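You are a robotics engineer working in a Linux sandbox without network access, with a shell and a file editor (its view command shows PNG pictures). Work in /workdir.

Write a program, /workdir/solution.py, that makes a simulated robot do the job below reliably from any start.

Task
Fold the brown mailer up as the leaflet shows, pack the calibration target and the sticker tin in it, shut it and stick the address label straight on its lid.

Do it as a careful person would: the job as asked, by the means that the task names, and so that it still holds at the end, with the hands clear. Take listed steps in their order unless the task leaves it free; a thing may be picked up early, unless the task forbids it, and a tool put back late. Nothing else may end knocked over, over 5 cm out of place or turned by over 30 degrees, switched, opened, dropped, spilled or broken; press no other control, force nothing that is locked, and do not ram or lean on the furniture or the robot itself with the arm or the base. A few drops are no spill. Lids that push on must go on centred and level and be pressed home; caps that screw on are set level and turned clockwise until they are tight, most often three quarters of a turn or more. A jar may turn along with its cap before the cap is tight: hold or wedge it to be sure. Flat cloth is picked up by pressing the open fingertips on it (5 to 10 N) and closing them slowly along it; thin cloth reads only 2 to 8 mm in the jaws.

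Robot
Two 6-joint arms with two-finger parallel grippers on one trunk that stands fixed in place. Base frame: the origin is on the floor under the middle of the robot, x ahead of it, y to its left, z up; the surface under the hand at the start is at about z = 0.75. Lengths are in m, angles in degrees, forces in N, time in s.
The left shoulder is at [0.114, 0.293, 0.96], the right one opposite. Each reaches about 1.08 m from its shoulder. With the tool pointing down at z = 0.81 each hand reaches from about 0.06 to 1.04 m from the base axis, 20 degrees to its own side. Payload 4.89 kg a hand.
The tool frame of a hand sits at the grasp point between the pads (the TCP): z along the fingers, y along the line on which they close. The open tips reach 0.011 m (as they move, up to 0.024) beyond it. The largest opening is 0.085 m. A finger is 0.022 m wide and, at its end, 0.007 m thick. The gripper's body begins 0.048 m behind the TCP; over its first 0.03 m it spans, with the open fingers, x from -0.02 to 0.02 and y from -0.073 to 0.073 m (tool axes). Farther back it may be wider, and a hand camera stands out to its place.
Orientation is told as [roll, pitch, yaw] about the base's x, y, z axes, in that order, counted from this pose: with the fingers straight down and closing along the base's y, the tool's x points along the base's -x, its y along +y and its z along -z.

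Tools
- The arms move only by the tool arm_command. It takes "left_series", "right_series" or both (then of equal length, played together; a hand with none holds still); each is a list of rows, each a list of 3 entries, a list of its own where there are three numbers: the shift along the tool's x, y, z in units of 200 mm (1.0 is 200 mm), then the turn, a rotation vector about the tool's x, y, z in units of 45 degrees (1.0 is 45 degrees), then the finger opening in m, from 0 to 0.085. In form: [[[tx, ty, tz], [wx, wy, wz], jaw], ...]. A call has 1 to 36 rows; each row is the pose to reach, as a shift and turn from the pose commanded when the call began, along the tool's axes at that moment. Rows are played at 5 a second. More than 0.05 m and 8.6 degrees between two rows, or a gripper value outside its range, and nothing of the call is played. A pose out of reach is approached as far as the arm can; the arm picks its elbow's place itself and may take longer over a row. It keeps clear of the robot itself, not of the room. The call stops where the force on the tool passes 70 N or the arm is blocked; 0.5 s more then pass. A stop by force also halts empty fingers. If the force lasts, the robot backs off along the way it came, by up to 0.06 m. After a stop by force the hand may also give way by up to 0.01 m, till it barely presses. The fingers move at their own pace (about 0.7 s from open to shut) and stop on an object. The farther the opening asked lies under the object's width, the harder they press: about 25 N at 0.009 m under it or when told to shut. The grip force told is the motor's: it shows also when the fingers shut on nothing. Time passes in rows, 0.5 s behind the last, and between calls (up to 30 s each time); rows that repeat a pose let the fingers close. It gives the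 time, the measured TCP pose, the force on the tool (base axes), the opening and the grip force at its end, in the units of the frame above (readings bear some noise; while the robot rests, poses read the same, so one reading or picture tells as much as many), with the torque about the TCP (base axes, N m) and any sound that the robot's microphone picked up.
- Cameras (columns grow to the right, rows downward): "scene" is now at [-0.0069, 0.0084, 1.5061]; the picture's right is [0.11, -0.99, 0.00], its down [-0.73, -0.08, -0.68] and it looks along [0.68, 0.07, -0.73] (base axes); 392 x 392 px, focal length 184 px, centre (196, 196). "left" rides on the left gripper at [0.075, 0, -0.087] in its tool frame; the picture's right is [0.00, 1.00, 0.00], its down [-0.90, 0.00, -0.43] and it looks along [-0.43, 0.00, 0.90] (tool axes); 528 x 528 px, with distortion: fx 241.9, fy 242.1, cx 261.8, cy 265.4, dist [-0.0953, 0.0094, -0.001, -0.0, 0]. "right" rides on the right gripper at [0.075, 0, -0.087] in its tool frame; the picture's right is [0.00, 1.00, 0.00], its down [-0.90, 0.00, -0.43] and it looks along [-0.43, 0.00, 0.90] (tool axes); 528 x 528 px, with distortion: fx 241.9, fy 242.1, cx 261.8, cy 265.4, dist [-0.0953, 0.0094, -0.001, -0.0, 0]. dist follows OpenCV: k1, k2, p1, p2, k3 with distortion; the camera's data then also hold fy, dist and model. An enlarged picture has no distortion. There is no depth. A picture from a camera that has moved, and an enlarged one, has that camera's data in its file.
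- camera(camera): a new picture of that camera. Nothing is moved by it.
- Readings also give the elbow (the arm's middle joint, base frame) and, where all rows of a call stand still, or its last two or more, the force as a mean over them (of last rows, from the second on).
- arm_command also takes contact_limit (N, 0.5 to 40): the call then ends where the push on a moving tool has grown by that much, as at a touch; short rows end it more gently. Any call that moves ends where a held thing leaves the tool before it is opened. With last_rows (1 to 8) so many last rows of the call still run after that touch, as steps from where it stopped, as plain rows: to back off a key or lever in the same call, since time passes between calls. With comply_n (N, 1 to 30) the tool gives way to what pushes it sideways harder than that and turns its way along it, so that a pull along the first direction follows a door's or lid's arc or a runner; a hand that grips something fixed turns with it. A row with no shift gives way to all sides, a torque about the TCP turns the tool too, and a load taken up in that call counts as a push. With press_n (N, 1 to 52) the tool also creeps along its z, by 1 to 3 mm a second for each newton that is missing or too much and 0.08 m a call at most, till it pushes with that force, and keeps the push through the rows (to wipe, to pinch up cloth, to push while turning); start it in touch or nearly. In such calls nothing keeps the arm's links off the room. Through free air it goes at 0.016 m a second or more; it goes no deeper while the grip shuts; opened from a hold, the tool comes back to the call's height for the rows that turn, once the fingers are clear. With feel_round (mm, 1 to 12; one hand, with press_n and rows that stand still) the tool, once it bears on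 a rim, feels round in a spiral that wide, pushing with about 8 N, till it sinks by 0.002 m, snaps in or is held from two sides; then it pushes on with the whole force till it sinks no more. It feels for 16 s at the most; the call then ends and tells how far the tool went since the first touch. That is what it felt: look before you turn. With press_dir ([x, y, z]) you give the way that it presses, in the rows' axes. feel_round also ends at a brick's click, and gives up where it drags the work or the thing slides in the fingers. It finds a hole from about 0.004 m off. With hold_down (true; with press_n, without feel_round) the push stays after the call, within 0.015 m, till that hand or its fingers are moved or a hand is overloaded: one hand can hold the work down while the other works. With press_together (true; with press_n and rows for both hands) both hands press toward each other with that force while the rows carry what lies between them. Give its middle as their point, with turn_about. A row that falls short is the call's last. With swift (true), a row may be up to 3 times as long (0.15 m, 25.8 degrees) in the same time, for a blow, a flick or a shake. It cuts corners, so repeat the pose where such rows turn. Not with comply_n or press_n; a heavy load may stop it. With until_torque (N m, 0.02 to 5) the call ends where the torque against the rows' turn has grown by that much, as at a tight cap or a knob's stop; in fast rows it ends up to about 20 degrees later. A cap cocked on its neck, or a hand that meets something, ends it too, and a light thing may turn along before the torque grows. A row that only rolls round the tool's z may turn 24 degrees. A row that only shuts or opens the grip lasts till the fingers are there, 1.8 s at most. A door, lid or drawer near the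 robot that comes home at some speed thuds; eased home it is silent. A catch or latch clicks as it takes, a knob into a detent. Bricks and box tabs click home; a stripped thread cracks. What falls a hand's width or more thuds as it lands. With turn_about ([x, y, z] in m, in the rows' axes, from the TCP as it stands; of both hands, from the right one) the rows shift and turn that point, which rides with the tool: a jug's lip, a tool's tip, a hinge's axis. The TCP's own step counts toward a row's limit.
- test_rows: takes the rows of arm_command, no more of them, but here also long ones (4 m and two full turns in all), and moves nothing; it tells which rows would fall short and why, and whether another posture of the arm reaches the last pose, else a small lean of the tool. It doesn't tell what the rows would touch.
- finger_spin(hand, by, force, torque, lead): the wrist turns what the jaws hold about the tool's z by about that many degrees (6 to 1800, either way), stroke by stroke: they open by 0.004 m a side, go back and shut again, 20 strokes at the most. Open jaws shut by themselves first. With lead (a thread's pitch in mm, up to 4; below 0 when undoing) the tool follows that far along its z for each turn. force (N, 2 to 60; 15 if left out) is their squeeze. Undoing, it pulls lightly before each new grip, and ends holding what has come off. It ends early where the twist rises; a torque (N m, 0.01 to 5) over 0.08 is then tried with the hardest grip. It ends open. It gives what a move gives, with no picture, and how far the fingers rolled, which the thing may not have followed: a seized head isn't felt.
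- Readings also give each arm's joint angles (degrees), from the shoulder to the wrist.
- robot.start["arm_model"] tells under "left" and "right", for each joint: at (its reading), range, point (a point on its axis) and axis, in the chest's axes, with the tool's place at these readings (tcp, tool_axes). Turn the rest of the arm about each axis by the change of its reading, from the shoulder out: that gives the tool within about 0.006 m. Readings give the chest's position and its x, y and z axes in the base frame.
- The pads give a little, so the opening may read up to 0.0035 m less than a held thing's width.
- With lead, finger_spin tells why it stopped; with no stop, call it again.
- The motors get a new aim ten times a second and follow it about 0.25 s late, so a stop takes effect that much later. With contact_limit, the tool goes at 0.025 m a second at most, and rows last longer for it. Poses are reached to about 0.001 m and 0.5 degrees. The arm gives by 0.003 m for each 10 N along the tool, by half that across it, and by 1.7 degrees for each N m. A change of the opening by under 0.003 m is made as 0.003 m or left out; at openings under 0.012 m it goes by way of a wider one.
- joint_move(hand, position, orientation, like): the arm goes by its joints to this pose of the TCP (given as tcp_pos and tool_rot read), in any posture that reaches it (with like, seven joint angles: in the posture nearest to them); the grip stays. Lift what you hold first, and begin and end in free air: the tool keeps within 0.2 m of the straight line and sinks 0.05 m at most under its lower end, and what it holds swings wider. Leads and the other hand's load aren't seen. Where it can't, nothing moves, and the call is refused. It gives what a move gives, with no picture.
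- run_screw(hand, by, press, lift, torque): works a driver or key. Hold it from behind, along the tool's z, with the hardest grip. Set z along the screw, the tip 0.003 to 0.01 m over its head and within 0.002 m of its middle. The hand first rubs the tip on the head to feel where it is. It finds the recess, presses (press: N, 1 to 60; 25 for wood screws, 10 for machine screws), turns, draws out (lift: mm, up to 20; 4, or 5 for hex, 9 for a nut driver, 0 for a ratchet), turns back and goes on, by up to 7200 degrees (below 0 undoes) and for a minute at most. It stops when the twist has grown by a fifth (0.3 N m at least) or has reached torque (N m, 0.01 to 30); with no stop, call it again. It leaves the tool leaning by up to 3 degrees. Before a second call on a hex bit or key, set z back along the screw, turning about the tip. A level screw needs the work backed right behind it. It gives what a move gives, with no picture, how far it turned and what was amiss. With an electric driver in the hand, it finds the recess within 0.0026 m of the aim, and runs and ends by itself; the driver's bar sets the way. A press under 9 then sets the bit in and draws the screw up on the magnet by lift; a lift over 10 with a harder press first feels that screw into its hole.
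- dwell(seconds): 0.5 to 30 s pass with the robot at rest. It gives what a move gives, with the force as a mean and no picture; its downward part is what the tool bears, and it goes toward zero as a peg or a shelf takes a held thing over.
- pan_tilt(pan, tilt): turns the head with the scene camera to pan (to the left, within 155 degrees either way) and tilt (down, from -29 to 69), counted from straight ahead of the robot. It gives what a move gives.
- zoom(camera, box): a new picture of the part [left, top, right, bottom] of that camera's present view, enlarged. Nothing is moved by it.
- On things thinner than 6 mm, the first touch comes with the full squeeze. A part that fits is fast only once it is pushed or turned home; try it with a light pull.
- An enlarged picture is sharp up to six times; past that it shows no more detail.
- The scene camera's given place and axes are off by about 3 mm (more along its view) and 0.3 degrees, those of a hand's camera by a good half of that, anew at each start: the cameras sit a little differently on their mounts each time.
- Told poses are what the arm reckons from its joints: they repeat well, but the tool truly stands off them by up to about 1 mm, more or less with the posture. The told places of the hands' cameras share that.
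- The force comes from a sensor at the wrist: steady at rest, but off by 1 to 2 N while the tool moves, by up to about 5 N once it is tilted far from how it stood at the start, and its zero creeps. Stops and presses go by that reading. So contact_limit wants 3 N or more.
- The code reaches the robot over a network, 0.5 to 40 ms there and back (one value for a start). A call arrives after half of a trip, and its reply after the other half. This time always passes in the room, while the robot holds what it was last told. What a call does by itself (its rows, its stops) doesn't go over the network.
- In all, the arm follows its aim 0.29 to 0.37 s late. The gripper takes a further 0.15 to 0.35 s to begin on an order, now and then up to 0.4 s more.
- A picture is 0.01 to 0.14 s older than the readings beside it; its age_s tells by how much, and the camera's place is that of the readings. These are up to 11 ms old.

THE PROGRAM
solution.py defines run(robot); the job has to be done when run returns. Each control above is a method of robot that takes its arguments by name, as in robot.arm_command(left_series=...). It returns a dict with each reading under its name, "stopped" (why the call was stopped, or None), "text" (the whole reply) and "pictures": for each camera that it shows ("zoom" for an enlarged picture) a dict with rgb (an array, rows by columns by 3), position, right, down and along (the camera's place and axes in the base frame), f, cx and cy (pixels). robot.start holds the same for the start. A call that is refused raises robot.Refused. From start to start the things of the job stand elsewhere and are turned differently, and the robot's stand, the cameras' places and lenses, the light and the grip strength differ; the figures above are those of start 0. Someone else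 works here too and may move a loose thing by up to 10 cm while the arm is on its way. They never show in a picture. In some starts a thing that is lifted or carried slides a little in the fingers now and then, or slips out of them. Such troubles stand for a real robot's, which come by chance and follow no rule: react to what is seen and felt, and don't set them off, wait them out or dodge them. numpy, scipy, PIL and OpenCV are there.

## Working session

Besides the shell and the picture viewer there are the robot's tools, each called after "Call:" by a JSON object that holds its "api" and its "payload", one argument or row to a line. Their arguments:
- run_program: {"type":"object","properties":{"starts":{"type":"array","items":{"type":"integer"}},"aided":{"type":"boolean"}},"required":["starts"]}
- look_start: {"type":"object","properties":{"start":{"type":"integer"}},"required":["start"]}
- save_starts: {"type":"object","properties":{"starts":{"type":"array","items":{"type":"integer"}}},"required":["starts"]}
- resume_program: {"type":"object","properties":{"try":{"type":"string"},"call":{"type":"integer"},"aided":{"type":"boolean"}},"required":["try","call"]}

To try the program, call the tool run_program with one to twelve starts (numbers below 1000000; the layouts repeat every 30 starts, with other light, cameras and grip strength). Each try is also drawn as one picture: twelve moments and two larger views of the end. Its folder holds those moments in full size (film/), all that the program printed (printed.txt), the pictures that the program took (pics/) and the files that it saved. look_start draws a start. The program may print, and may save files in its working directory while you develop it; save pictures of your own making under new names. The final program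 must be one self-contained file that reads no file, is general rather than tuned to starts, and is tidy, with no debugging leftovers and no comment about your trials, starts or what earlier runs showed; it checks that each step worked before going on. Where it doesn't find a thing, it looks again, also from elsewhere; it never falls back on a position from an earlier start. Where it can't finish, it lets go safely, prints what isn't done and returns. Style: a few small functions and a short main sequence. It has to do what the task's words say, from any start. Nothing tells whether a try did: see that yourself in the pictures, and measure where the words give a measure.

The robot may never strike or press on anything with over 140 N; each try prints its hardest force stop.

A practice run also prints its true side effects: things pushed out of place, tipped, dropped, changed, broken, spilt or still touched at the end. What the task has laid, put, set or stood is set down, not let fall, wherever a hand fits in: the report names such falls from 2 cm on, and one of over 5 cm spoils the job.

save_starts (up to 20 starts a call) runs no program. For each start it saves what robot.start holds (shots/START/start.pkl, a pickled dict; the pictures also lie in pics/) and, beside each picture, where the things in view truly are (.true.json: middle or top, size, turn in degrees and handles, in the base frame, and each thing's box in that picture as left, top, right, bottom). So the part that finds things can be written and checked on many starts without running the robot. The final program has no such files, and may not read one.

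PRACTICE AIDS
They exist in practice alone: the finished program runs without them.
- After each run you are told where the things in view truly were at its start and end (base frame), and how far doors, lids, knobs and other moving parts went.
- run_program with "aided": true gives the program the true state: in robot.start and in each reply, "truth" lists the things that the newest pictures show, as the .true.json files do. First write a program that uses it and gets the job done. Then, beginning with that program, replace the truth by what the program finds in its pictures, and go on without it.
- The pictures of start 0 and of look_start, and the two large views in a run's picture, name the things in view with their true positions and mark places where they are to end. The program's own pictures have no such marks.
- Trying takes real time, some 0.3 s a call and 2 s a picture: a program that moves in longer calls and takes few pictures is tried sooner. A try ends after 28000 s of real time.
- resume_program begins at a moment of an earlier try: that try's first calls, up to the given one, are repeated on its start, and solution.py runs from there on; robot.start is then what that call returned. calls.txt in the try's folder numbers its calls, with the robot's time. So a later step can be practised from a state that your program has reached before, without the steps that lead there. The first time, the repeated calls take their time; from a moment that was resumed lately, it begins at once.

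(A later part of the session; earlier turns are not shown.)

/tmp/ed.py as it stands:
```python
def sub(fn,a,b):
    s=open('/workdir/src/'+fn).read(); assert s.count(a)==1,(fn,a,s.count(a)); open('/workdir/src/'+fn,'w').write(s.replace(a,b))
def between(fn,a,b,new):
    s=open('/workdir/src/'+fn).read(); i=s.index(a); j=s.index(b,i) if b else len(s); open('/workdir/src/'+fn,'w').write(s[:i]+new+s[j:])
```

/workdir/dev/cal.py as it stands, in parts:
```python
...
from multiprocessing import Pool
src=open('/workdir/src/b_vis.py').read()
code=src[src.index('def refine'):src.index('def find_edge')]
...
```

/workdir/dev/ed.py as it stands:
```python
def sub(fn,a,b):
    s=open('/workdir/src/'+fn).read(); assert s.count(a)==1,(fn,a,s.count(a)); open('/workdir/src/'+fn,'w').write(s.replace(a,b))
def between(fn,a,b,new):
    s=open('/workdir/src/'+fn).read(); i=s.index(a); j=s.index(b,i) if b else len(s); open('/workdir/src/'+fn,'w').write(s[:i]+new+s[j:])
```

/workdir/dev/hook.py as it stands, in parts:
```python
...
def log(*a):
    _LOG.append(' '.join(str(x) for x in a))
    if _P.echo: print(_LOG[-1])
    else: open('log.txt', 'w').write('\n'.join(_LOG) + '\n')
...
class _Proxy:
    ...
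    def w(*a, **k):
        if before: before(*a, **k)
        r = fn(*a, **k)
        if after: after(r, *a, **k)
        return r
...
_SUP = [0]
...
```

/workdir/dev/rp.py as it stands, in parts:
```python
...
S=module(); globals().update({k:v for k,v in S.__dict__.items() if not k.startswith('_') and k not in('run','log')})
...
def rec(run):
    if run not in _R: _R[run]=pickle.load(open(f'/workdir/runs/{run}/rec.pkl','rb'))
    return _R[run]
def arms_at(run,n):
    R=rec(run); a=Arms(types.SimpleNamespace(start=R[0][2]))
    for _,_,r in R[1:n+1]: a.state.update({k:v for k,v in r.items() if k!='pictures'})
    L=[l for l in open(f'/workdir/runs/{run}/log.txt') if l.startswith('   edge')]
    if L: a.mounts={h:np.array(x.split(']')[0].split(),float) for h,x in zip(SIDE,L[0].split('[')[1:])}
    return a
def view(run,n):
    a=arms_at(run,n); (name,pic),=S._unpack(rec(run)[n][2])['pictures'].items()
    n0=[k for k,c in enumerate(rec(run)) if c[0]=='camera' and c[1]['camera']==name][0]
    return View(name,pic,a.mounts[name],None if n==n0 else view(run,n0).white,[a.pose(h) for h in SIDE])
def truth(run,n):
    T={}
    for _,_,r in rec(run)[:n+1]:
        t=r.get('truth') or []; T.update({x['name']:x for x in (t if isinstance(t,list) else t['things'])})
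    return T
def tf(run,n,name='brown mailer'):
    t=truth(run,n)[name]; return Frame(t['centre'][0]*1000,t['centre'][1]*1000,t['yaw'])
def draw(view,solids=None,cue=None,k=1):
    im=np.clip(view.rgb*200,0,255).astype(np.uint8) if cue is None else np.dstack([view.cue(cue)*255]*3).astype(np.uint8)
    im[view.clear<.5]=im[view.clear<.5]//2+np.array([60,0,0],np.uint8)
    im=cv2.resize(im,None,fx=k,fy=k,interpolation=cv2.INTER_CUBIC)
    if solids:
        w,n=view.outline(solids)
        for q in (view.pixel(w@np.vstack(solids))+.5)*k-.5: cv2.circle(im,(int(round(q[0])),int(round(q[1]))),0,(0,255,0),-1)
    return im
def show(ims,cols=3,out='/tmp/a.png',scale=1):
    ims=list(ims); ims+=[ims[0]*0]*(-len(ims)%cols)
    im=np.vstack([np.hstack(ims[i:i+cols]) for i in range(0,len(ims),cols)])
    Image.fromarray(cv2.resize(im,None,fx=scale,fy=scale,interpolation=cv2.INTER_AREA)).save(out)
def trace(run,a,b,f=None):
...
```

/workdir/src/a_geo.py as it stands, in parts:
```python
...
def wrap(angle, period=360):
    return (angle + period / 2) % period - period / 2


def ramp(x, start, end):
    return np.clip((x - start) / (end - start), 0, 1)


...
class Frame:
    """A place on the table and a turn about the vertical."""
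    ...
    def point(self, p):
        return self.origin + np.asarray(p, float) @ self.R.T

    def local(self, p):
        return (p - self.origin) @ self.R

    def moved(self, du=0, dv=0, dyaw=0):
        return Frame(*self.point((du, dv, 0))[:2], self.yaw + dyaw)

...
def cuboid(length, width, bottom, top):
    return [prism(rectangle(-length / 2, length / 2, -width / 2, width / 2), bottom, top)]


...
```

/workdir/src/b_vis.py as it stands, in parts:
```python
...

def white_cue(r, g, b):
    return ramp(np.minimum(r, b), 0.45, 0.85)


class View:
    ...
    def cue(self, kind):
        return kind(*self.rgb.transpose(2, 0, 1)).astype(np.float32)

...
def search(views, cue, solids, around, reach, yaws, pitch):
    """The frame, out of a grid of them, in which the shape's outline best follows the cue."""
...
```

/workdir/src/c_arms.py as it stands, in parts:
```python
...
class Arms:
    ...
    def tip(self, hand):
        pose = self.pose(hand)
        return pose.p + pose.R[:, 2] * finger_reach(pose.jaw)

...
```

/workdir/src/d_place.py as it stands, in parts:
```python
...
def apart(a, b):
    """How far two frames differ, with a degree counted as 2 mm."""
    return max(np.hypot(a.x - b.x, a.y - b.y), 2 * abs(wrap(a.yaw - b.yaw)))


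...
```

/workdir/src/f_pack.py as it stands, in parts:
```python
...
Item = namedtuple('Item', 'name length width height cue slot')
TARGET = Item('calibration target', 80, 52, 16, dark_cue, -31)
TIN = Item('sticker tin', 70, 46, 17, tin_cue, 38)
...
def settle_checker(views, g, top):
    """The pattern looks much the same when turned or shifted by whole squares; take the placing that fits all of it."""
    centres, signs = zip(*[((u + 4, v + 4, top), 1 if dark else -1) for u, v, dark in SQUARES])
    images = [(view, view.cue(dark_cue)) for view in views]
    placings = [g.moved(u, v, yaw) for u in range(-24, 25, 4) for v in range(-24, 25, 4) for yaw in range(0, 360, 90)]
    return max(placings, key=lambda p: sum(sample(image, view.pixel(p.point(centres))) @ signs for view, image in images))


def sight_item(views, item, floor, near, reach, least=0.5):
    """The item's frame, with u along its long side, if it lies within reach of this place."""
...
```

Call:
{"api": "run_program", "payload": {
  "starts": [7,5,12,41],
  "aided": true
}}

```text
start 7: the program ran to its end; ended at 562 s after 299 calls; force stops 0; side effects: none; picture: runs/051_start7/film.png
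truly, at the start (base frame, m): brown mailer middle [0.701, 0.184, 0.751], turned -173.0 degrees; calibration target middle [0.773, 0.46, 0.766], turned -38.0 degrees; brown mailer inside top [0.702, 0.18, 0.753], turned -173.0 degrees; sticker tin middle [0.832, 0.523, 0.766], turned -50.0 degrees; address label middle [0.655, -0.248, 0.825], turned -107.0 degrees; brown mailer right front ear middle [0.585, 0.249, 0.751], turned to -0.0 degrees (shut 90.0, open 0.0); brown mailer front wall middle [0.691, 0.264, 0.751], turned to 0.0 degrees (shut 90.0, open 0.0); brown mailer right wall top middle [0.552, 0.165, 0.751], turned to -0.0 degrees (shut 90.0, open 0.0); brown mailer right inner wall middle [0.521, 0.161, 0.751], turned to -0.0 degrees (shut 90.0, open 0.0); brown mailer right outer wall middle [0.584, 0.169, 0.751], turned to -0.0 degrees (shut 90.0, open 0.0); brown mailer right lid wing middle [0.624, 0.013, 0.751], turned to 0.0 degrees (shut 90.0, open 0.0); brown mailer right back ear middle [0.605, 0.092, 0.751], turned to 0.0 degrees (shut 90.0, open 0.0); brown mailer tuck flap middle [0.731, -0.049, 0.751], turned to -0.0 degrees (shut 90.0, open 0.0); kitting board middle [0.799, 0.487, 0.754], turned -43.0 degrees; brown mailer lid middle [0.721, 0.026, 0.751], turned to -0.0 degrees (shut 90.0, open 0.0); label feeder middle [0.713, -0.266, 0.787], turned -107.0 degrees
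truly, at the end (base frame, m): address label middle [0.551, 0.041, 0.809], turned -92.0 degrees; brown mailer right wall top middle [0.549, -0.024, 0.81], turned to 85.7 degrees (shut 90.0, open 0.0); brown mailer left wall top middle [0.551, 0.147, 0.81], turned to 88.2 degrees (shut 90.0, open 0.0); brown mailer right lid wing middle [0.551, -0.013, 0.786], turned to 95.7 degrees (shut 90.0, open 0.0); brown mailer right outer wall middle [0.549, -0.027, 0.781], turned to 89.5 degrees (shut 90.0, open 0.0); brown mailer right inner wall middle [0.549, -0.02, 0.782], turned to 93.6 degrees (shut 90.0, open 0.0); brown mailer left lid wing middle [0.552, 0.136, 0.786], turned to 97.1 degrees (shut 90.0, open 0.0); brown mailer left outer wall middle [0.551, 0.15, 0.781], turned to 89.5 degrees (shut 90.0, open 0.0); brown mailer left inner wall middle [0.551, 0.143, 0.782], turned to 91.1 degrees (shut 90.0, open 0.0); brown mailer lid middle [0.551, 0.062, 0.807], turned to 91.5 degrees (shut 90.0, open 0.0); brown mailer back wall middle [0.601, 0.061, 0.781], turned to 91.2 degrees (shut 90.0, open 0.0); brown mailer front wall middle [0.498, 0.062, 0.78], turned to 89.3 degrees (shut 90.0, open 0.0); brown mailer tuck flap middle [0.501, 0.062, 0.779], turned to 88.0 degrees (shut 90.0, open 0.0); label feeder middle [0.713, -0.266, 0.787], turned -107.0 degrees
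truly, parts that move: brown mailer right front ear turns from 90 (shut) to 0 (open) degrees: -0 at the start, -8.3 to 115.5 on the way, 89.4 at the end; brown mailer front wall turns from 90 (shut) to 0 (open) degrees: 0 at the start, -1 to 138.8 on the way, 89.3 at the end; brown mailer right wall top turns from 90 (shut) to 0 (open) degrees: -0 at the start, -0.9 to 90.7 on the way, 85.7 at the end; brown mailer right inner wall turns from 90 (shut) to 0 (open) degrees: -0 at the start, -0 to 109.9 on the way, 93.6 at the end; brown mailer right outer wall turns from 90 (shut) to 0 (open) degrees: -0 at the start, -0 to 90.4 on the way, 89.5 at the end; brown mailer right lid wing turns from 90 (shut) to 0 (open) degrees: 0 at the start, 0 to 167.6 on the way, 95.7 at the end; brown mailer right back ear turns from 90 (shut) to 0 (open) degrees: 0 at the start, -29.8 to 114.7 on the way, 89.4 at the end; brown mailer tuck flap turns from 90 (shut) to 0 (open) degrees: -0 at the start, -0.6 to 104.7 on the way, 88 at the end

start 5: the program ran to its end; ended at 542 s after 278 calls; force stops 0; side effects: none; picture: runs/051_start5/film.png
truly, at the start (base frame, m): brown mailer middle [0.658, 0.045, 0.751], turned -155.0 degrees; calibration target middle [0.754, 0.312, 0.766], turned -94.0 degrees; brown mailer inside top [0.66, 0.042, 0.753], turned -155.0 degrees; sticker tin middle [0.838, 0.298, 0.766], turned -106.0 degrees; address label middle [0.727, -0.349, 0.825], turned -113.0 degrees; brown mailer right lid wing middle [0.635, -0.141, 0.751], turned to 0.0 degrees (shut 90.0, open 0.0); brown mailer right back ear middle [0.593, -0.071, 0.751], turned to 0.0 degrees (shut 90.0, open 0.0); brown mailer right inner wall middle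 [0.493, -0.03, 0.751], turned to -0.0 degrees (shut 90.0, open 0.0); brown mailer right wall top middle [0.522, -0.017, 0.751], turned to -0.0 degrees (shut 90.0, open 0.0); brown mailer tuck flap middle [0.756, -0.168, 0.751], turned to -0.0 degrees (shut 90.0, open 0.0); brown mailer lid middle [0.724, -0.1, 0.751], turned to -0.0 degrees (shut 90.0, open 0.0); brown mailer right outer wall middle [0.551, -0.003, 0.751], turned to -0.0 degrees (shut 90.0, open 0.0); brown mailer back wall middle [0.692, -0.028, 0.751], turned to -0.0 degrees (shut 90.0, open 0.0); label feeder middle [0.784, -0.372, 0.787], turned -113.0 degrees; kitting board middle [0.791, 0.306, 0.754], turned -99.0 degrees; brown mailer left front ear middle [0.723, 0.162, 0.751], turned to -0.0 degrees (shut 90.0, open 0.0)
truly, at the end (base frame, m): address label middle [0.603, 0.04, 0.809], turned -90.0 degrees; brown mailer right wall top middle [0.604, -0.025, 0.81], turned to 86.8 degrees (shut 90.0, open 0.0); brown mailer left wall top middle [0.604, 0.145, 0.81], turned to 86.8 degrees (shut 90.0, open 0.0); brown mailer right lid wing middle [0.605, -0.014, 0.786], turned to 96.4 degrees (shut 90.0, open 0.0); brown mailer right outer wall middle [0.604, -0.028, 0.781], turned to 89.5 degrees (shut 90.0, open 0.0); brown mailer right inner wall middle [0.604, -0.021, 0.782], turned to 92.4 degrees (shut 90.0, open 0.0); brown mailer left lid wing middle [0.605, 0.135, 0.786], turned to 94.9 degrees (shut 90.0, open 0.0); brown mailer left outer wall middle [0.604, 0.149, 0.781], turned to 89.5 degrees (shut 90.0, open 0.0); brown mailer left inner wall middle [0.604, 0.142, 0.782], turned to 92.5 degrees (shut 90.0, open 0.0); brown mailer lid middle [0.604, 0.06, 0.807], turned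 to 91.5 degrees (shut 90.0, open 0.0); brown mailer back wall middle [0.655, 0.06, 0.781], turned to 91.2 degrees (shut 90.0, open 0.0); brown mailer front wall middle [0.552, 0.06, 0.78], turned to 89.3 degrees (shut 90.0, open 0.0); brown mailer tuck flap middle [0.555, 0.06, 0.779], turned to 88.0 degrees (shut 90.0, open 0.0); kitting board middle [0.791, 0.306, 0.754], turned -99.0 degrees; label feeder middle [0.784, -0.372, 0.787], turned -113.0 degrees
truly, parts that move: brown mailer right lid wing turns from 90 (shut) to 0 (open) degrees: 0 at the start, 0 to 168.8 on the way, 96.4 at the end; brown mailer right back ear turns from 90 (shut) to 0 (open) degrees: 0 at the start, -35.3 to 117.3 on the way, 89.4 at the end; brown mailer right inner wall turns from 90 (shut) to 0 (open) degrees: -0 at the start, -0 to 110.3 on the way, 92.4 at the end; brown mailer right wall top turns from 90 (shut) to 0 (open) degrees: -0 at the start, -0.9 to 96 on the way, 86.8 at the end; brown mailer tuck flap turns from 90 (shut) to 0 (open) degrees: -0 at the start, -0.1 to 105.4 on the way, 88 at the end; brown mailer lid turns from 90 (shut) to 0 (open) degrees: -0 at the start, -0.8 to 91.5 on the way, 91.5 at the end; brown mailer right outer wall turns from 90 (shut) to 0 (open) degrees: -0 at the start, -0 to 90.4 on the way, 89.5 at the end; brown mailer back wall turns from 90 (shut) to 0 (open) degrees: -0 at the start, -0 to 150.3 on the way, 91.2 at the end

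start 12: the program ran to its end; ended at 540 s after 273 calls; force stops 0; side effects: none; picture: runs/051_start12/film.png
truly, at the start (base frame, m): brown mailer middle [0.64, 0.171, 0.751], turned -131.0 degrees; calibration target middle [0.634, 0.509, 0.766], turned 109.0 degrees; brown mailer inside top [0.643, 0.168, 0.753], turned -131.0 degrees; sticker tin middle [0.551, 0.488, 0.766], turned 97.0 degrees; address label middle [0.533, -0.278, 0.825], turned -70.0 degrees; brown mailer right inner wall middle [0.522, 0.033, 0.751], turned to -0.0 degrees (shut 90.0, open 0.0); brown mailer right wall top middle [0.542, 0.057, 0.751], turned to -0.0 degrees (shut 90.0, open 0.0); brown mailer right outer wall middle [0.563, 0.081, 0.751], turned to -0.0 degrees (shut 90.0, open 0.0); brown mailer right back ear middle [0.63, 0.038, 0.751], turned to 0.0 degrees (shut 90.0, open 0.0); kitting board middle [0.597, 0.5, 0.754], turned 104.0 degrees; brown mailer right lid wing middle [0.697, -0.008, 0.751], turned to 0.0 degrees (shut 90.0, open 0.0); brown mailer right front ear middle [0.51, 0.141, 0.751], turned to -0.0 degrees (shut 90.0, open 0.0); brown mailer back wall middle [0.701, 0.118, 0.751], turned to -0.0 degrees (shut 90.0, open 0.0); brown mailer lid middle [0.761, 0.067, 0.751], turned to -0.0 degrees (shut 90.0, open 0.0); brown mailer front wall middle [0.579, 0.223, 0.751], turned to 0.0 degrees (shut 90.0, open 0.0); label feeder middle [0.591, -0.258, 0.787], turned -70.0 degrees
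truly, at the end (base frame, m): brown mailer middle [0.495, 0.068, 0.751], turned -88.0 degrees; address label middle [0.498, 0.049, 0.817], turned -88.0 degrees; brown mailer left wall top middle [0.493, 0.153, 0.81], turned to 89.8 degrees (shut 90.0, open 0.0); brown mailer right wall top middle [0.498, -0.017, 0.81], turned to 85.0 degrees (shut 90.0, open 0.0); brown mailer left lid wing middle [0.492, 0.143, 0.794], turned to 95.6 degrees (shut 90.0, open 0.0); brown mailer right lid wing middle [0.497, -0.007, 0.794], turned to 96.3 degrees (shut 90.0, open 0.0); brown mailer left outer wall middle [0.493, 0.156, 0.781], turned to 89.5 degrees (shut 90.0, open 0.0); brown mailer right outer wall middle [0.498, -0.021, 0.781], turned to 89.5 degrees (shut 90.0, open 0.0); brown mailer right inner wall middle [0.498, -0.014, 0.782], turned to 94.3 degrees (shut 90.0, open 0.0); brown mailer left front ear middle [0.464, 0.152, 0.779], turned to 89.4 degrees (shut 90.0, open 0.0); brown mailer right front ear middle [0.469, -0.018, 0.779], turned to 89.4 degrees (shut 90.0, open 0.0); brown mailer lid middle [0.497, 0.068, 0.815], turned to 83.2 degrees (shut 90.0, open 0.0); brown mailer tuck flap middle [0.447, 0.066, 0.795], turned to 95.4 degrees (shut 90.0, open 0.0); brown mailer back wall middle [0.547, 0.069, 0.781], turned to 90.3 degrees (shut 90.0, open 0.0); brown mailer front wall middle [0.444, 0.066, 0.78], turned to 89.2 degrees (shut 90.0, open 0.0); label feeder middle [0.591, -0.258, 0.787], turned -70.0 degrees
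truly, parts that move: brown mailer right inner wall turns from 90 (shut) to 0 (open) degrees: -0 at the start, -0 to 109.9 on the way, 94.3 at the end; brown mailer right wall top turns from 90 (shut) to 0 (open) degrees: -0 at the start, -0.9 to 93.6 on the way, 85 at the end; brown mailer right outer wall turns from 90 (shut) to 0 (open) degrees: -0 at the start, -0 to 90.4 on the way, 89.5 at the end; brown mailer right back ear turns from 90 (shut) to 0 (open) degrees: 0 at the start, -30.4 to 133.7 on the way, 89.4 at the end; brown mailer right lid wing turns from 90 (shut) to 0 (open) degrees: 0 at the start, 0 to 168.7 on the way, 96.3 at the end; brown mailer right front ear turns from 90 (shut) to 0 (open) degrees: -0 at the start, -8.4 to 116.2 on the way, 89.4 at the end; brown mailer back wall turns from 90 (shut) to 0 (open) degrees: -0 at the start, -0 to 149 on the way, 90.3 at the end; brown mailer lid turns from 90 (shut) to 0 (open) degrees: -0 at the start, -0.2 to 83.2 on the way, 83.2 at the end

start 41: the program ran to its end; ended at 577 s after 307 calls; force stops 0; side effects: none; picture: runs/051_start41/film.png
truly, at the start (base frame, m): brown mailer middle [0.554, 0.001, 0.751], turned -53.0 degrees; calibration target middle [0.544, 0.431, 0.766], turned -99.0 degrees; brown mailer inside top [0.557, 0.003, 0.753], turned -53.0 degrees; sticker tin middle [0.628, 0.41, 0.766], turned -111.0 degrees; address label middle [0.486, -0.265, 0.825], turned -80.0 degrees; brown mailer right outer wall middle [0.624, -0.093, 0.751], turned to -0.0 degrees (shut 90.0, open 0.0); brown mailer right wall top middle [0.644, -0.119, 0.751], turned to -0.0 degrees (shut 90.0, open 0.0); brown mailer right front ear middle [0.555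, -0.133, 0.751], turned to -0.0 degrees (shut 90.0, open 0.0); brown mailer right inner wall middle [0.663, -0.144, 0.751], turned to -0.0 degrees (shut 90.0, open 0.0); brown mailer right back ear middle [0.681, -0.037, 0.751], turned to 0.0 degrees (shut 90.0, open 0.0); label feeder middle [0.546, -0.254, 0.787], turned -80.0 degrees; brown mailer front wall middle [0.49, -0.047, 0.751], turned to 0.0 degrees (shut 90.0, open 0.0); brown mailer back wall middle [0.618, 0.049, 0.751], turned to -0.0 degrees (shut 90.0, open 0.0); kitting board middle [0.581, 0.422, 0.754], turned -104.0 degrees; brown mailer right lid wing middle [0.74, 0.019, 0.751], turned to 0.0 degrees (shut 90.0, open 0.0); brown mailer lid middle [0.681, 0.097, 0.751], turned to -0.0 degrees (shut 90.0, open 0.0)
truly, at the end (base frame, m): address label middle [0.457, 0.063, 0.809], turned -92.0 degrees; brown mailer right wall top middle [0.456, 0.0, 0.81], turned to 85.0 degrees (shut 90.0, open 0.0); brown mailer left wall top middle [0.46, 0.17, 0.81], turned to 90.3 degrees (shut 90.0, open 0.0); brown mailer right lid wing middle [0.457, 0.01, 0.786], turned to 96.1 degrees (shut 90.0, open 0.0); brown mailer right outer wall middle [0.456, -0.004, 0.781], turned to 89.5 degrees (shut 90.0, open 0.0); brown mailer left lid wing middle [0.461, 0.16, 0.786], turned to 94.4 degrees (shut 90.0, open 0.0); brown mailer right inner wall middle [0.456, 0.004, 0.782], turned to 94.3 degrees (shut 90.0, open 0.0); brown mailer left outer wall middle [0.46, 0.173, 0.781], turned to 89.5 degrees (shut 90.0, open 0.0); brown mailer left inner wall middle [0.46, 0.166, 0.781], turned to 89.0 degrees (shut 90.0, open 0.0); brown mailer lid middle [0.458, 0.085, 0.807], turned to 91.5 degrees (shut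 90.0, open 0.0); brown mailer back wall middle [0.509, 0.084, 0.781], turned to 91.1 degrees (shut 90.0, open 0.0); brown mailer front wall middle [0.406, 0.086, 0.78], turned to 89.3 degrees (shut 90.0, open 0.0); brown mailer tuck flap middle [0.409, 0.086, 0.779], turned to 88.0 degrees (shut 90.0, open 0.0); label feeder middle [0.546, -0.254, 0.787], turned -80.0 degrees; kitting board middle [0.581, 0.422, 0.754], turned -104.0 degrees
truly, parts that move: brown mailer right outer wall turns from 90 (shut) to 0 (open) degrees: -0 at the start, -0 to 90.4 on the way, 89.5 at the end; brown mailer right wall top turns from 90 (shut) to 0 (open) degrees: -0 at the start, -1 to 97 on the way, 85 at the end; brown mailer right front ear turns from 90 (shut) to 0 (open) degrees: -0 at the start, -13.1 to 114.3 on the way, 89.4 at the end; brown mailer right inner wall turns from 90 (shut) to 0 (open) degrees: -0 at the start, -0 to 110.3 on the way, 94.3 at the end; brown mailer right back ear turns from 90 (shut) to 0 (open) degrees: 0 at the start, -40.5 to 114.8 on the way, 89.5 at the end; brown mailer front wall turns from 90 (shut) to 0 (open) degrees: 0 at the start, 0 to 141.1 on the way, 89.3 at the end; brown mailer back wall turns from 90 (shut) to 0 (open) degrees: -0 at the start, -0 to 151.6 on the way, 91.1 at the end; brown mailer right lid wing turns from 90 (shut) to 0 (open) degrees: 0 at the start, 0 to 168.1 on the way, 96.1 at the end
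```

```bash
cd /workdir; dev/lg.sh -s 051; for d in runs/051*; do grep -m1 "back=[2-5]" $d/log.txt | cut -c1-150; done; grep -n -A8 "s crease_tuck" runs/051_start12/log.txt | cut -c1-140
```

```text
== runs/051_start12
   #167 calibration target (496.8,232.5,-0.5) err(-6.8,-2.7,0.5) sup 0.82
   #190 sticker tin (492.4,233.1,-0.4) err(-2.4,-4.1,-0.4) sup 0.68
PRINT The mailer is folded, packed, shut and labelled.
end #273 540s real 648s cpu 23s |lid83 tuck95
== runs/051_start41
   #4 feeder (553.9,-249.7,280.0) err(-2.8,8.5,0.0) sup 0.54
AGAIN #24 40s slide_to_station
AGAIN #28 44s slide_blank
   #198 sticker tin None sup 0.00
PRINT Backing out because the sticker tin has left the fingers.
AGAIN #205 390s pick sticker tin
   #208 sticker tin None sup 0.11
   #211 sticker tin None sup 0.00
AGAIN #214 402s pick sticker tin
   #217 sticker tin (532.4,278.9,30.5) err(-3.6,-1.3,0.5) sup 0.71
AGAIN #221 412s put sticker tin
   #224 sticker tin (439.8,247.4,-0.7) err(-0.8,-3.4,-0.7) sup 0.50
PRINT The mailer is folded, packed, shut and labelled.
end #307 577s real 690s cpu 31s |lid92 tuck88
== runs/051_start5
   #4 feeder (778.9,-368.2,247.1) err(-1.6,-6.2,0.1) sup 0.61
AGAIN #24 43s slide_to_station
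AGAIN #28 47s slide_blank
   #195 sticker tin (590.9,223.4,-0.4) err(-0.9,-3.4,-0.4) sup 0.49
   #248 feeder (780.5,-370.4,247.3) err(-0.1,-3.9,0.3) sup 0.62
PRINT The mailer is folded, packed, shut and labelled.
end #278 542s real 641s cpu 25s |tuck88 lid92
== runs/051_start7
   #4 feeder (709.6,-262.1,253.0) err(-2.8,-4.4,0.0) sup 0.65
AGAIN #25 48s slide_to_station
AGAIN #29 52s slide_blank
   #196 sticker tin None sup 0.00
PRINT Backing out because the sticker tin has left the fingers.
   #203 sticker tin None sup 0.00
AGAIN #206 390s pick sticker tin
AGAIN #213 399s put sticker tin
   #282 label (546.7,40.5,-90.3) err(0.6,-4.3,0.7) tilt35 sup 0.85
PRINT The mailer is folded, packed, shut and labelled.
end #299 562s real 659s cpu 27s |tuck88 lid92
   #50 mailer (482.0,87.1,-95.7) err(-1.1,-0.1,0.3) sup 0.91 front=79 back=34 lid=6 | back38 front78
   #62 mailer (427.8,72.5,-86.4) err(-0.5,0.8,-0.4) sup 0.92 front=80 back=35 lid=5 | front80 back38
   #62 mailer (576.6,68.8,-96.2) err(-0.7,-0.5,-0.2) sup 0.95 front=80 back=35 lid=3 | back37 front79
   #63 mailer (522.3,64.6,-95.7) err(0.5,-0.7,0.3) sup 0.95 front=80 back=36 lid=4 | front80 back38
67:#224 442s crease_tuck
68-   #233 stopped in row 5 (right hand): the force on the tool changed by as muc
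69-   #240 mailer (501.7,69.4,-88.8) err(-1.4,-0.2,0.2) sup 0.96 | Rin94 Rtop85 Rout90 Rbe90 Rwing96 Rfe89 back91 lid82 front89 Lfe89 Lout90
70-#240 482s stick_label
71-   #243 feeder (588.1,-258.2,289.7) err(-0.8,-2.8,-0.3) sup 0.65
72-   #246 label (533.2,-277.9,289.7) err(-0.0,0.3,-0.3) sup 0.90
73-#246 488s take_label
74-#250 500s lay_label
75-   #253 mailer (502.2,70.3,-88.6) err(-2.3,0.2,0.4) sup 0.98 | Rin94 Rtop85 Rout90 Rbe90 Rwing96 Rfe89 back91 lid82 front89 Lfe89 Lout90 
```

```bash
cd /workdir; cat > /tmp/t.py <<'E'
import sys; sys.path.insert(0,'/workdir/dev')
from rp import *
run='051_start12'
trace(run,225,237,tf(run,224))
for n in (166,170,174,176,179,189,193,197,200,224):
    T=truth(run,n); f=tf(run,n)
    print(n,[(k[:3],f.local(np.array(T[k]['centre'])*1000).round(),round(wrap(T[k]['yaw']-f.yaw,180)),T[k]['tilt']) for k in ('calibration target','sticker tin')])
run2='051_start5'
import re
n0=int(re.search(r'#(\d+) \d+s crease_tuck',open(f'/workdir/runs/{run2}/log.txt').read())[1])
trace(run2,n0+1,n0+13,tf(run2,n0))
L=[n for n,c in enumerate(rec(run)) if c[0]=='camera']; print(L[-22:])
show([draw(view(run,n)) for n in (167,200,224,240)],cols=2)
E
python3 /tmp/t.py | cut -c1-190
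```

```text
225 446s arm 12 L[ 3.  83.8 45.7] F[0.  0.6 1.1] j0.0 R[ 49.9  52.1 241.8] F[ 0.3 -1.6  0.3] j49.9   (array([0., 0.]), 0, 0) 
226 448s arm 6 L[ 3.  62.5 38.7] F[0.1 0.7 1.2] j0.0 R[ 14.4  51.4 181.2] F[ 0.1 -1.3  0.6] j2.8   (array([0., 0.]), 0, 0) 
227 451s arm 12 R[ 14.7  29.5 162. ] F[0.5 0.6 2.2] j3.1   (array([ 1., -0.]), 0, 0) tuck83
228 456s dwe 0 L[ 2.8 62.8 38.5] F[-0.2  1.9  1.2] j0.0 R[ 14.8  29.8 161.6] F[0.9 0.5 2.4] j2.8   (array([ 1., -0.]), 0, 0) 
229 458s arm 8 R[ 39.8  -4.2 191.4] F[0.2 2.7 1.9] j30.1   (array([0., 0.]), 0, 0) tuck47
230 461s arm 10 R[ -0.4  54.8 181.5] F[ 0.6 -0.6  0.8] j40.0   (array([0., 0.]), 0, 0) 
231 466s arm 21 R[ -0.6 -26.6  76.2] F[ 0.4 -0.2  3.1] j40.3   (array([0., 2.]), 0, 0) back91 lid66 tuck105
232 468s arm 9 R[ -0.4 -46.4  62.9] F[ 2.4 -0.5 13.4] j41.2   (array([  1., -10.]), 0, 0) lid82 tuck96
233 470s arm 5 R[ -0.4 -46.1  63.2] F[ 0.6 -1.6  4.4] j40.9 stopped in row 5 (right hand): the force  (array([  1., -10.]), 0, 0) 
234 475s dwe 0 L[ 2.7 62.6 38.8] F[0.3 0.5 1.1] j0.0 R[ -0.4 -46.7  63.2] F[0.2 0.9 2.8] j40.9   (array([ -0., -13.]), 0, 0) 
235 476s arm 4 R[ -1.1 -37.6  94.5] F[ 0.1 -0.2  0.5] j40.3   (array([  1., -14.]), 0, 0) 
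236 478s arm 6 L[-150.6   99.7  129.5] F[ 0.1 -0.2  1.1] j0.0   (array([  1., -14.]), 0, 0) 
237 481s arm 12 L[-150.     2.3  240. ] F[ 0.2 -0.   0.7] j0.0 R[149.   -1.7 238. ] F[-0.3 -0.6  0.1] j0.0   (array([  1., -14.]), 0, 0) 
166 [('cal', array([-161.,  -26.,   47.]), 89, 0), ('sti', array([-419.,   35.,   16.]), 7, 0)]
170 [('cal', array([-161.,  -26.,   47.]), 89, 0), ('sti', array([-419.,   35.,   16.]), 7, 0)]
174 [('cal', array([-30.,  -4.,  11.]), 89, 0), ('sti', array([-419.,   35.,   16.]), 7, 0)]
176 [('cal', array([-30.,  -4.,  11.]), 89, 0), ('sti', array([-419.,   35.,   16.]), 7, 0)]
179 [('cal', array([-30.,  -4.,  11.]), 89, 0), ('sti', array([-419.,   35.,   16.]), 7, 0)]
189 [('cal', array([-30.,  -4.,  11.]), 89, 0), ('sti', array([-160.,  -26.,   49.]), -90, 0)]
193 [('cal', array([-30.,  -4.,  11.]), 89, 0), ('sti', array([-160.,  -26.,   49.]), -90, 0)]
197 [('cal', array([-30.,  -4.,  11.]), 89, 0), ('sti', array([38., -1., 11.]), -89, 0)]
200 [('cal', array([-30.,  -4.,  11.]), 89, 0), ('sti', array([38., -1., 11.]), -89, 0)]
224 [('cal', array([-30.,  -4.,  11.]), 89, 0), ('sti', array([38., -2., 11.]), -90, 0)]
230 446s arm 12 L[ 1.  84.3 45.2] F[-0.2  1.9  1.3] j0.0 R[ 48.5  50.8 241.8] F[1.8 1.  0.1] j50.4   (array([0., 0.]), 0, 0) 
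231 448s arm 6 L[ 1.7 62.9 37.3] F[0.4 2.3 1.6] j0.0 R[ 13.6  51.  181. ] F[0.7 1.3 0.6] j2.8   (array([0., 0.]), 0, 0) 
232 450s arm 12 R[ 13.8  28.4 161.5] F[ 4.2  1.  -1.2] j3.2   (array([0., 0.]), 0, 0) tuck83
233 455s dwe 0 L[ 1.5 63.2 37.2] F[-0.1  3.4  1.4] j0.0 R[ 13.9  28.9 161.4] F[ 4.3  1.3 -1. ] j3.2   (array([0., 0.]), 0, 0) 
234 457s arm 8 R[ 39.2  -5.3 191.2] F[ 4.3  2.1 -0.3] j30.0   (array([-1.,  0.]), 0, 0) tuck47
235 460s arm 10 R[ -1.2  53.2 181.1] F[ 1.7  0.5 -0.1] j40.0   (array([-1., -1.]), 0, 0) 
236 465s arm 21 R[ -0.6 -27.   76.1] F[3.1 0.1 1.2] j40.8   (array([-1.,  1.]), 0, 0) tuck105 lid66 back91
237 467s arm 9 R[ -0.7 -48.8  56.9] F[ 1.  -0.3  2.5] j40.0   (array([ -1., -13.]), 0, 0) tuck92 lid88
238 469s arm 5 R[ -0.7 -47.4  52.4] F[ 2.  -0.8  9.4] j40.8   (array([ -1., -13.]), 0, 0) tuck88 lid92
239 474s dwe 0 L[ 1.3 62.8 37.7] F[0.2 2.6 1.6] j0.0 R[ -0.8 -47.3  52.4] F[ 1.9 -0.8  9.5] j40.8   (array([ -1., -13.]), 0, 0) 
240 475s arm 6 R[ -0.5 -37.1  96. ] F[ 1.3  0.4 -0.5] j40.0   (array([ -1., -13.]), 0, 0) 
241 478s arm 6 L[-151.2  100.   128.6] F[-0.1  1.1  1.1] j0.0   (array([ -1., -13.]), 0, 0) 
242 481s arm 12 L[-150.6   -5.4  238.4] F[-0.1  0.4 -0.2] j0.0 R[148.9  -5.7 240.1] F[ 1.1  0.3 -0.8] j0.0   (array([ -1., -13.]), 0, 0) 
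[177, 180, 183, 190, 193, 200, 203, 204, 213, 214, 223, 224, 239, 240, 243, 246, 253, 256, 269, 270, 272, 273]
```

```bash
cd /workdir; cat > /tmp/t.py <<'E'
import sys; sys.path.insert(0,'/workdir/dev')
from rp import *
run='051_start12'
T=truth(run,224); print(T['calibration target'],T['sticker tin'],T['brown mailer'],sep='\n')
T=truth(run,240); print(T['brown mailer'],T['brown mailer tuck flap'],sep='\n')
def box(n,name,L,Wd):
    t=truth(run,n)[name]; f=tf(run,n,name); return [f.point(s) for s in cuboid(L,Wd,t['foot_top_z'][0]*1000-750,t['foot_top_z'][1]*1000-750)]
show([draw(view(run,167),box(167,'calibration target',80,52)),draw(view(run,190),box(190,'sticker tin',70,46)),draw(view(run,200)),draw(view(run,240))],cols=2)
E
python3 /tmp/t.py | cut -c1-250
```

```text
{'name': 'calibration target', 'centre': [0.511, 0.099, 0.761], 'size': [0.08, 0.052, 0.016], 'yaw': 180.0, 'tilt': 0, 'foot_top_z': [0.753, 0.769]}
{'name': 'sticker tin', 'centre': [0.515, 0.031, 0.761], 'size': [0.07, 0.046, 0.017], 'yaw': -179.0, 'tilt': 0, 'foot_top_z': [0.753, 0.77]}
{'name': 'brown mailer', 'centre': [0.516, 0.069, 0.751], 'size': [0.176, 0.103, 0.003], 'yaw': -89.0, 'tilt': 0, 'foot_top_z': [0.75, 0.753]}
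{'name': 'brown mailer', 'centre': [0.502, 0.068, 0.751], 'size': [0.176, 0.103, 0.003], 'yaw': -89.0, 'tilt': 0, 'foot_top_z': [0.75, 0.753]}
{'name': 'brown mailer tuck flap', 'centre': [0.454, 0.068, 0.795], 'handles': [[0.453, 0.068, 0.778]], 'moves': 'turns', 'axis': [0.02, -1.0, 0.0], 'pivot': [0.454, 0.068, 0.821], 'now': 96.4, 'shut_open': [90.0, 0.0]}
```

View /tmp/a.png

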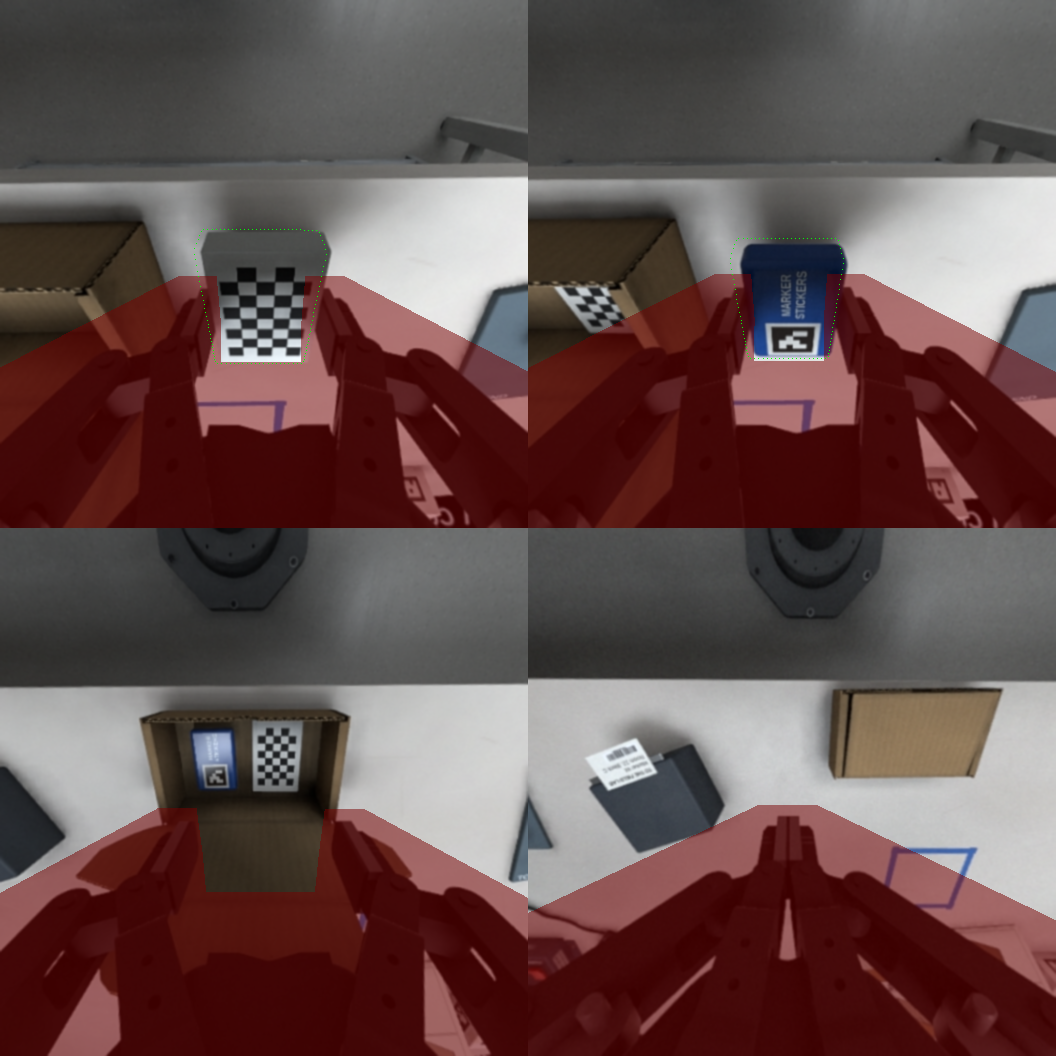

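```bash
cd /workdir; cat > /tmp/e1.py <<'E'
import sys; sys.path.insert(0,'/workdir/dev')
from ed import *
sub('b_vis.py',"def white_cue","""def ink_cue(r, g, b):
    return ramp(np.log(g + 0.02), -0.4, -1.2)


def white_cue""")
sub('f_pack.py',"16, dark_cue,","16, ink_cue,")
sub('f_pack.py',"images = [(view, view.cue(dark_cue)) for view in views]","images = [(view, -np.log(view.rgb[..., 1] + 0.05)) for view in views]")
E
python3 /tmp/e1.py; cat > dev/vitem.py <<'E'
import sys,re,os; os.environ['OMP_NUM_THREADS']='1'; sys.path.insert(0,'/workdir/dev')
from rp import *
from multiprocessing import Pool
S._P=types.SimpleNamespace(n=0,truth={},echo=False); S.log=lambda *a:None
def one(run):
    L=open(f'/workdir/runs/{run}/log.txt').read().split('\n'); out=[]; rng=np.random.default_rng(0)
    for l in L:
        m=re.match(r'\s+#(\d+) (calibration target|sticker tin|covered) ',l)
        if not m: continue
        n=int(m[1]); v=view(run,n); T=truth(run,n)
        for item in (TARGET,TIN):
            t=T[item.name]; f=tf(run,n,item.name); floor=t['foot_top_z'][0]*1000-750
            if m[2]=='covered':
                if apart(Frame(f.x,f.y,0),Frame(tf(run,n).x,tf(run,n).y,0))>60: continue
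                kind,reach='tray',24
            elif m[2]!=item.name or 'None' in l and ('sup 0.0' in l or 'sup 0.1' in l or 'sup 0.33' in l): continue
            else: kind,reach=('held%d'%(floor>60),24) if floor>30 else ('lo',16) if v.eye[2]<970 else ('hi',130)
            g=sight_item([v],item,floor,f.moved(*rng.uniform(-6,6,2)),reach,least=0)
            out.append((item.name[:3]+' '+kind,run,n,*(f.local(g.origin)[:2] if g else (99,99)),wrap(g.yaw-f.yaw,180) if g else 0,S._SUP[0]))
    return out
if __name__=='__main__':
    runs=sys.argv[1:] or '046_start10 046_start11 050_start4 050_start5 050_start6 051_start5 051_start7 051_start12 051_start41'.split()
    A=sum(Pool(2).map(one,runs),[])
    for kind in sorted({a[0] for a in A}):
        B=[a for a in A if a[0]==kind]; E=np.array([a[3:] for a in B]); w=B[E[:,3].argmin()]; w2=B[np.abs(E[:,0]).argmax()]
        print(f'{kind:9s} n={len(B)} mean',E[:,:3].mean(0),'max',np.abs(E[:,:3]).max(0),w2[1:3],'sup %.2f min %.2f'%(E[:,3].mean(),E[:,3].min()),w[1:3])
E
time python3 dev/vitem.py
```

```text
cal held0 n=4 mean [ 0.4 -1.9 -0.1] max [1.5 2.6 0.6] ('051_start5', 172) sup 0.92 min 0.87 ('051_start5', 172)
cal held1 n=6 mean [ 1.1 -0.6 -0.2] max [3.6 2.2 0.6] ('046_start11', 197) sup 0.88 min 0.81 ('050_start5', 180)
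cal hi    n=9 mean [ 0.4 -0.  -0. ] max [2.2 1.5 0.6] ('050_start6', 149) sup 0.94 min 0.94 ('046_start10', 162)
cal lo    n=9 mean [ 0.6 -0.2 -0. ] max [2.8 1.6 0.7] ('050_start6', 152) sup 0.97 min 0.97 ('050_start5', 164)
cal tray  n=17 mean [ 0.3 -0.6 -0.2] max [2.1 2.3 0.7] ('046_start11', 208) sup 0.94 min 0.94 ('046_start10', 183)
sti held0 n=4 mean [-0.9 -1.6 -0.4] max [2.4 4.  0.7] ('051_start12', 190) sup 0.59 min 0.49 ('051_start5', 195)
sti held1 n=4 mean [ 0.6  0.6 -0.2] max [4.1 2.3 0.5] ('046_start10', 196) sup 0.62 min 0.48 ('046_start11', 241)
sti hi    n=12 mean [ 0.2 -0.2  0.1] max [1.8 1.8 0.8] ('046_start11', 211) sup 0.85 min 0.77 ('046_start10', 186)
sti lo    n=11 mean [ 0.1 -0.4  0.2] max [3.4 2.1 0.5] ('051_start41', 217) sup 0.79 min 0.71 ('046_start10', 189)
sti tray  n=8 mean [-0.3 -0.6 -0.1] max [2.5 2.3 0.7] ('046_start10', 207) sup 0.73 min 0.62 ('046_start10', 207)
real	0m44.193s
user	1m12.116s
sys	0m1.967s
```

```bash
cd /workdir; cat > /tmp/t.py <<'E'
import sys,re,os; os.environ['OMP_NUM_THREADS']='1'; sys.path.insert(0,'/workdir/dev')
from rp import *
from multiprocessing import Pool
S._P=types.SimpleNamespace(n=0,truth={},echo=False); S.log=lambda *a:None
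def one(run):
    L=open(f'/workdir/runs/{run}/log.txt').read(); out=run
    n=int(re.search(r'#(\d+) \d+s fold_wing right',L)[1]); n0=int(re.search(r'#(\d+) \d+s pack cal',L)[1])
    for item in (TARGET,TIN):
        f=tf(run,n,item.name); out+=' | '
        for ns in ((n-1,n),(n-1,)):
            g=sight_item([view(run,k) for k in ns],item,3,tf(run,n),50,least=0)
            out+=' %s %.2f'%(f.local(g.origin)[:2] if g else None,S._SUP[0])
        if rec(run)[n0][0]=='camera': sight_item([view(run,n0)],item,3,tf(run,n0),50,least=0); out+=' empty %.2f'%S._SUP[0]
    return out
for o in Pool(2).imap(one,'046_start10 046_start11 050_start4 050_start6 051_start5 051_start7 051_start12 051_start41'.split()): print(o)
E
python3 /tmp/t.py
```

```text
046_start10 |  [-1.5  0.7] 0.97 [-1.1 -0.1] 0.94 empty 0.14 |  [-1.3  0.9] 0.78 [-1.   1.6] 0.78 empty 0.00
046_start11 |  [1.6 0.8] 0.97 [1.4 0.4] 0.94 empty 0.09 |  [1.2 0.4] 0.78 [1.1 1. ] 0.79 empty 0.00
050_start4 |  [ 0.3 -0.8] 0.97 [ 0.6 -0.6] 0.94 empty 0.21 |  [ 2.  -0.3] 0.74 [ 2.3 -1. ] 0.79 empty 0.00
050_start6 |  [-0.  -0.8] 0.97 [ 0.1 -1. ] 0.94 empty 0.12 |  [ 0.5 -0.1] 0.77 [ 0.9 -1.4] 0.81 empty 0.00
051_start5 |  [-0.4 -0.9] 0.97 [-0.5 -1.2] 0.94 empty 0.00 |  [-0.5 -1.3] 0.76 [-0.8 -0.4] 0.74 empty 0.00
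051_start7 |  [-0.3 -0.4] 0.97 [-0.6 -0.4] 0.94 empty 0.05 |  [0.8 0.1] 0.76 [ 0.9 -1.1] 0.80 empty 0.00
051_start12 |  [ 0.3 -1.2] 0.97 [-0.1 -1.9] 0.94 empty 0.06 |  [-0.5 -1.3] 0.79 [-0.6 -1.2] 0.79 empty 0.00
051_start41 |  [-0.8 -0.4] 0.97 [-0.2 -1. ] 0.94 empty 0.02 |  [-0.2 -0.5] 0.77 [ 0.3 -0.1] 0.79 empty 0.00
```

```bash
cd /workdir; sed -n '/s pack sticker/,/s shut/p' runs/051_start41/log.txt | cut -c1-110; cat > /tmp/t.py <<'E'
import sys; sys.path.insert(0,'/workdir/dev')
from rp import *
for run,a,b in (('051_start41',193,222),('051_start7',191,207)):
  last=None
  for n in range(a,b):
    t=truth(run,n)['sticker tin']; s=(t['centre'],t['yaw'],t['tilt'])
    if s!=last: print(n,rec(run)[n][0],s,arms_at(run,n).tip('left'),(rec(run)[n][2].get('stopped') or '')[:50],'thud' in rec(run)[n][2]['text'])
    last=s
E
python3 /tmp/t.py
```

```text
#184 362s pack sticker tin
   #187 sticker tin (627.8,411.2,69.0) err(-1.0,-0.6,-0.0) sup 0.88
#187 366s pick sticker tin
   #190 sticker tin (627.0,411.1,69.0) err(-0.6,-1.3,0.0) sup 0.76
#194 376s put sticker tin
   #195 stopped in row 9 (left hand): the held thing left the tool; the comman
   #198 sticker tin None sup 0.00
   #201 mailer (466.5,83.3,-90.6) err(-0.3,0.5,-0.6) sup 0.97 lid=-2 | Rout90 Rtop85 Rfe89 Rin94 Rbe89 front90
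PRINT Backing out because the sticker tin has left the fingers.
   #205 sticker tin (534.8,347.8,31.4) err(-2.1,-2.0,-0.6) tilt9 sup 0.88
#205 390s pick sticker tin
   #208 sticker tin None sup 0.11
   #211 sticker tin None sup 0.00
   #214 sticker tin (530.8,277.2,30.5) err(-1.3,-0.6,0.5) sup 0.77
#214 402s pick sticker tin
   #217 sticker tin (532.4,278.9,30.5) err(-3.6,-1.3,0.5) sup 0.71
#221 412s put sticker tin
   #224 sticker tin (439.8,247.4,-0.7) err(-0.8,-3.4,-0.7) sup 0.50
   #227 mailer (466.9,83.8,-90.6) err(-0.8,0.9,-0.6) sup 0.97 lid=-2 | Rout90 Rtop85 Rfe89 Rin94 Rbe89 front90
   #230 stopped in row 7 (left hand): the force on the tool changed by as much
   #234 mailer (465.8,84.8,-90.5) err(-1.8,-0.2,-0.5) sup 0.97 | Rout90 Rtop85 Rfe89 Rin94 Rbe89 front90 back8
   #234 covered 8509
#234 430s shut
193 arm_command ([0.627, 0.411, 0.766], -111.0, 0) [627.3 411.  763. ]  False
194 arm_command ([0.627, 0.411, 0.791], -111.0, 0) [627.1 411.1 787.7]  False
195 arm_command ([0.534, 0.345, 0.765], -148.0, 9) [464.6 315.4 792.8] stopped in row 9 (left hand): the held thing left  False
206 arm_command ([0.531, 0.296, 0.758], -149.0, 0) [533.7 347.7 809.5]  False
207 dwell ([0.53, 0.276, 0.758], -150.0, 0) [533.8 347.9 809.5]  False
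220 arm_command ([0.529, 0.277, 0.758], -149.0, 0) [532.6 279.2 755.2]  False
221 arm_command ([0.529, 0.277, 0.783], -149.0, 0) [532.9 279.1 780. ]  False
191 arm_command ([0.831, 0.522, 0.766], -50.0, 0) [831.3 520.9 763.2]  False
192 arm_command ([0.83, 0.522, 0.791], -50.0, 0) [830.8 520.7 788. ]  False
193 arm_command ([0.594, 0.326, 0.758], -10.0, 0) [538.7 242.3 792. ] stopped in row 12 (left hand): the held thing left False
```

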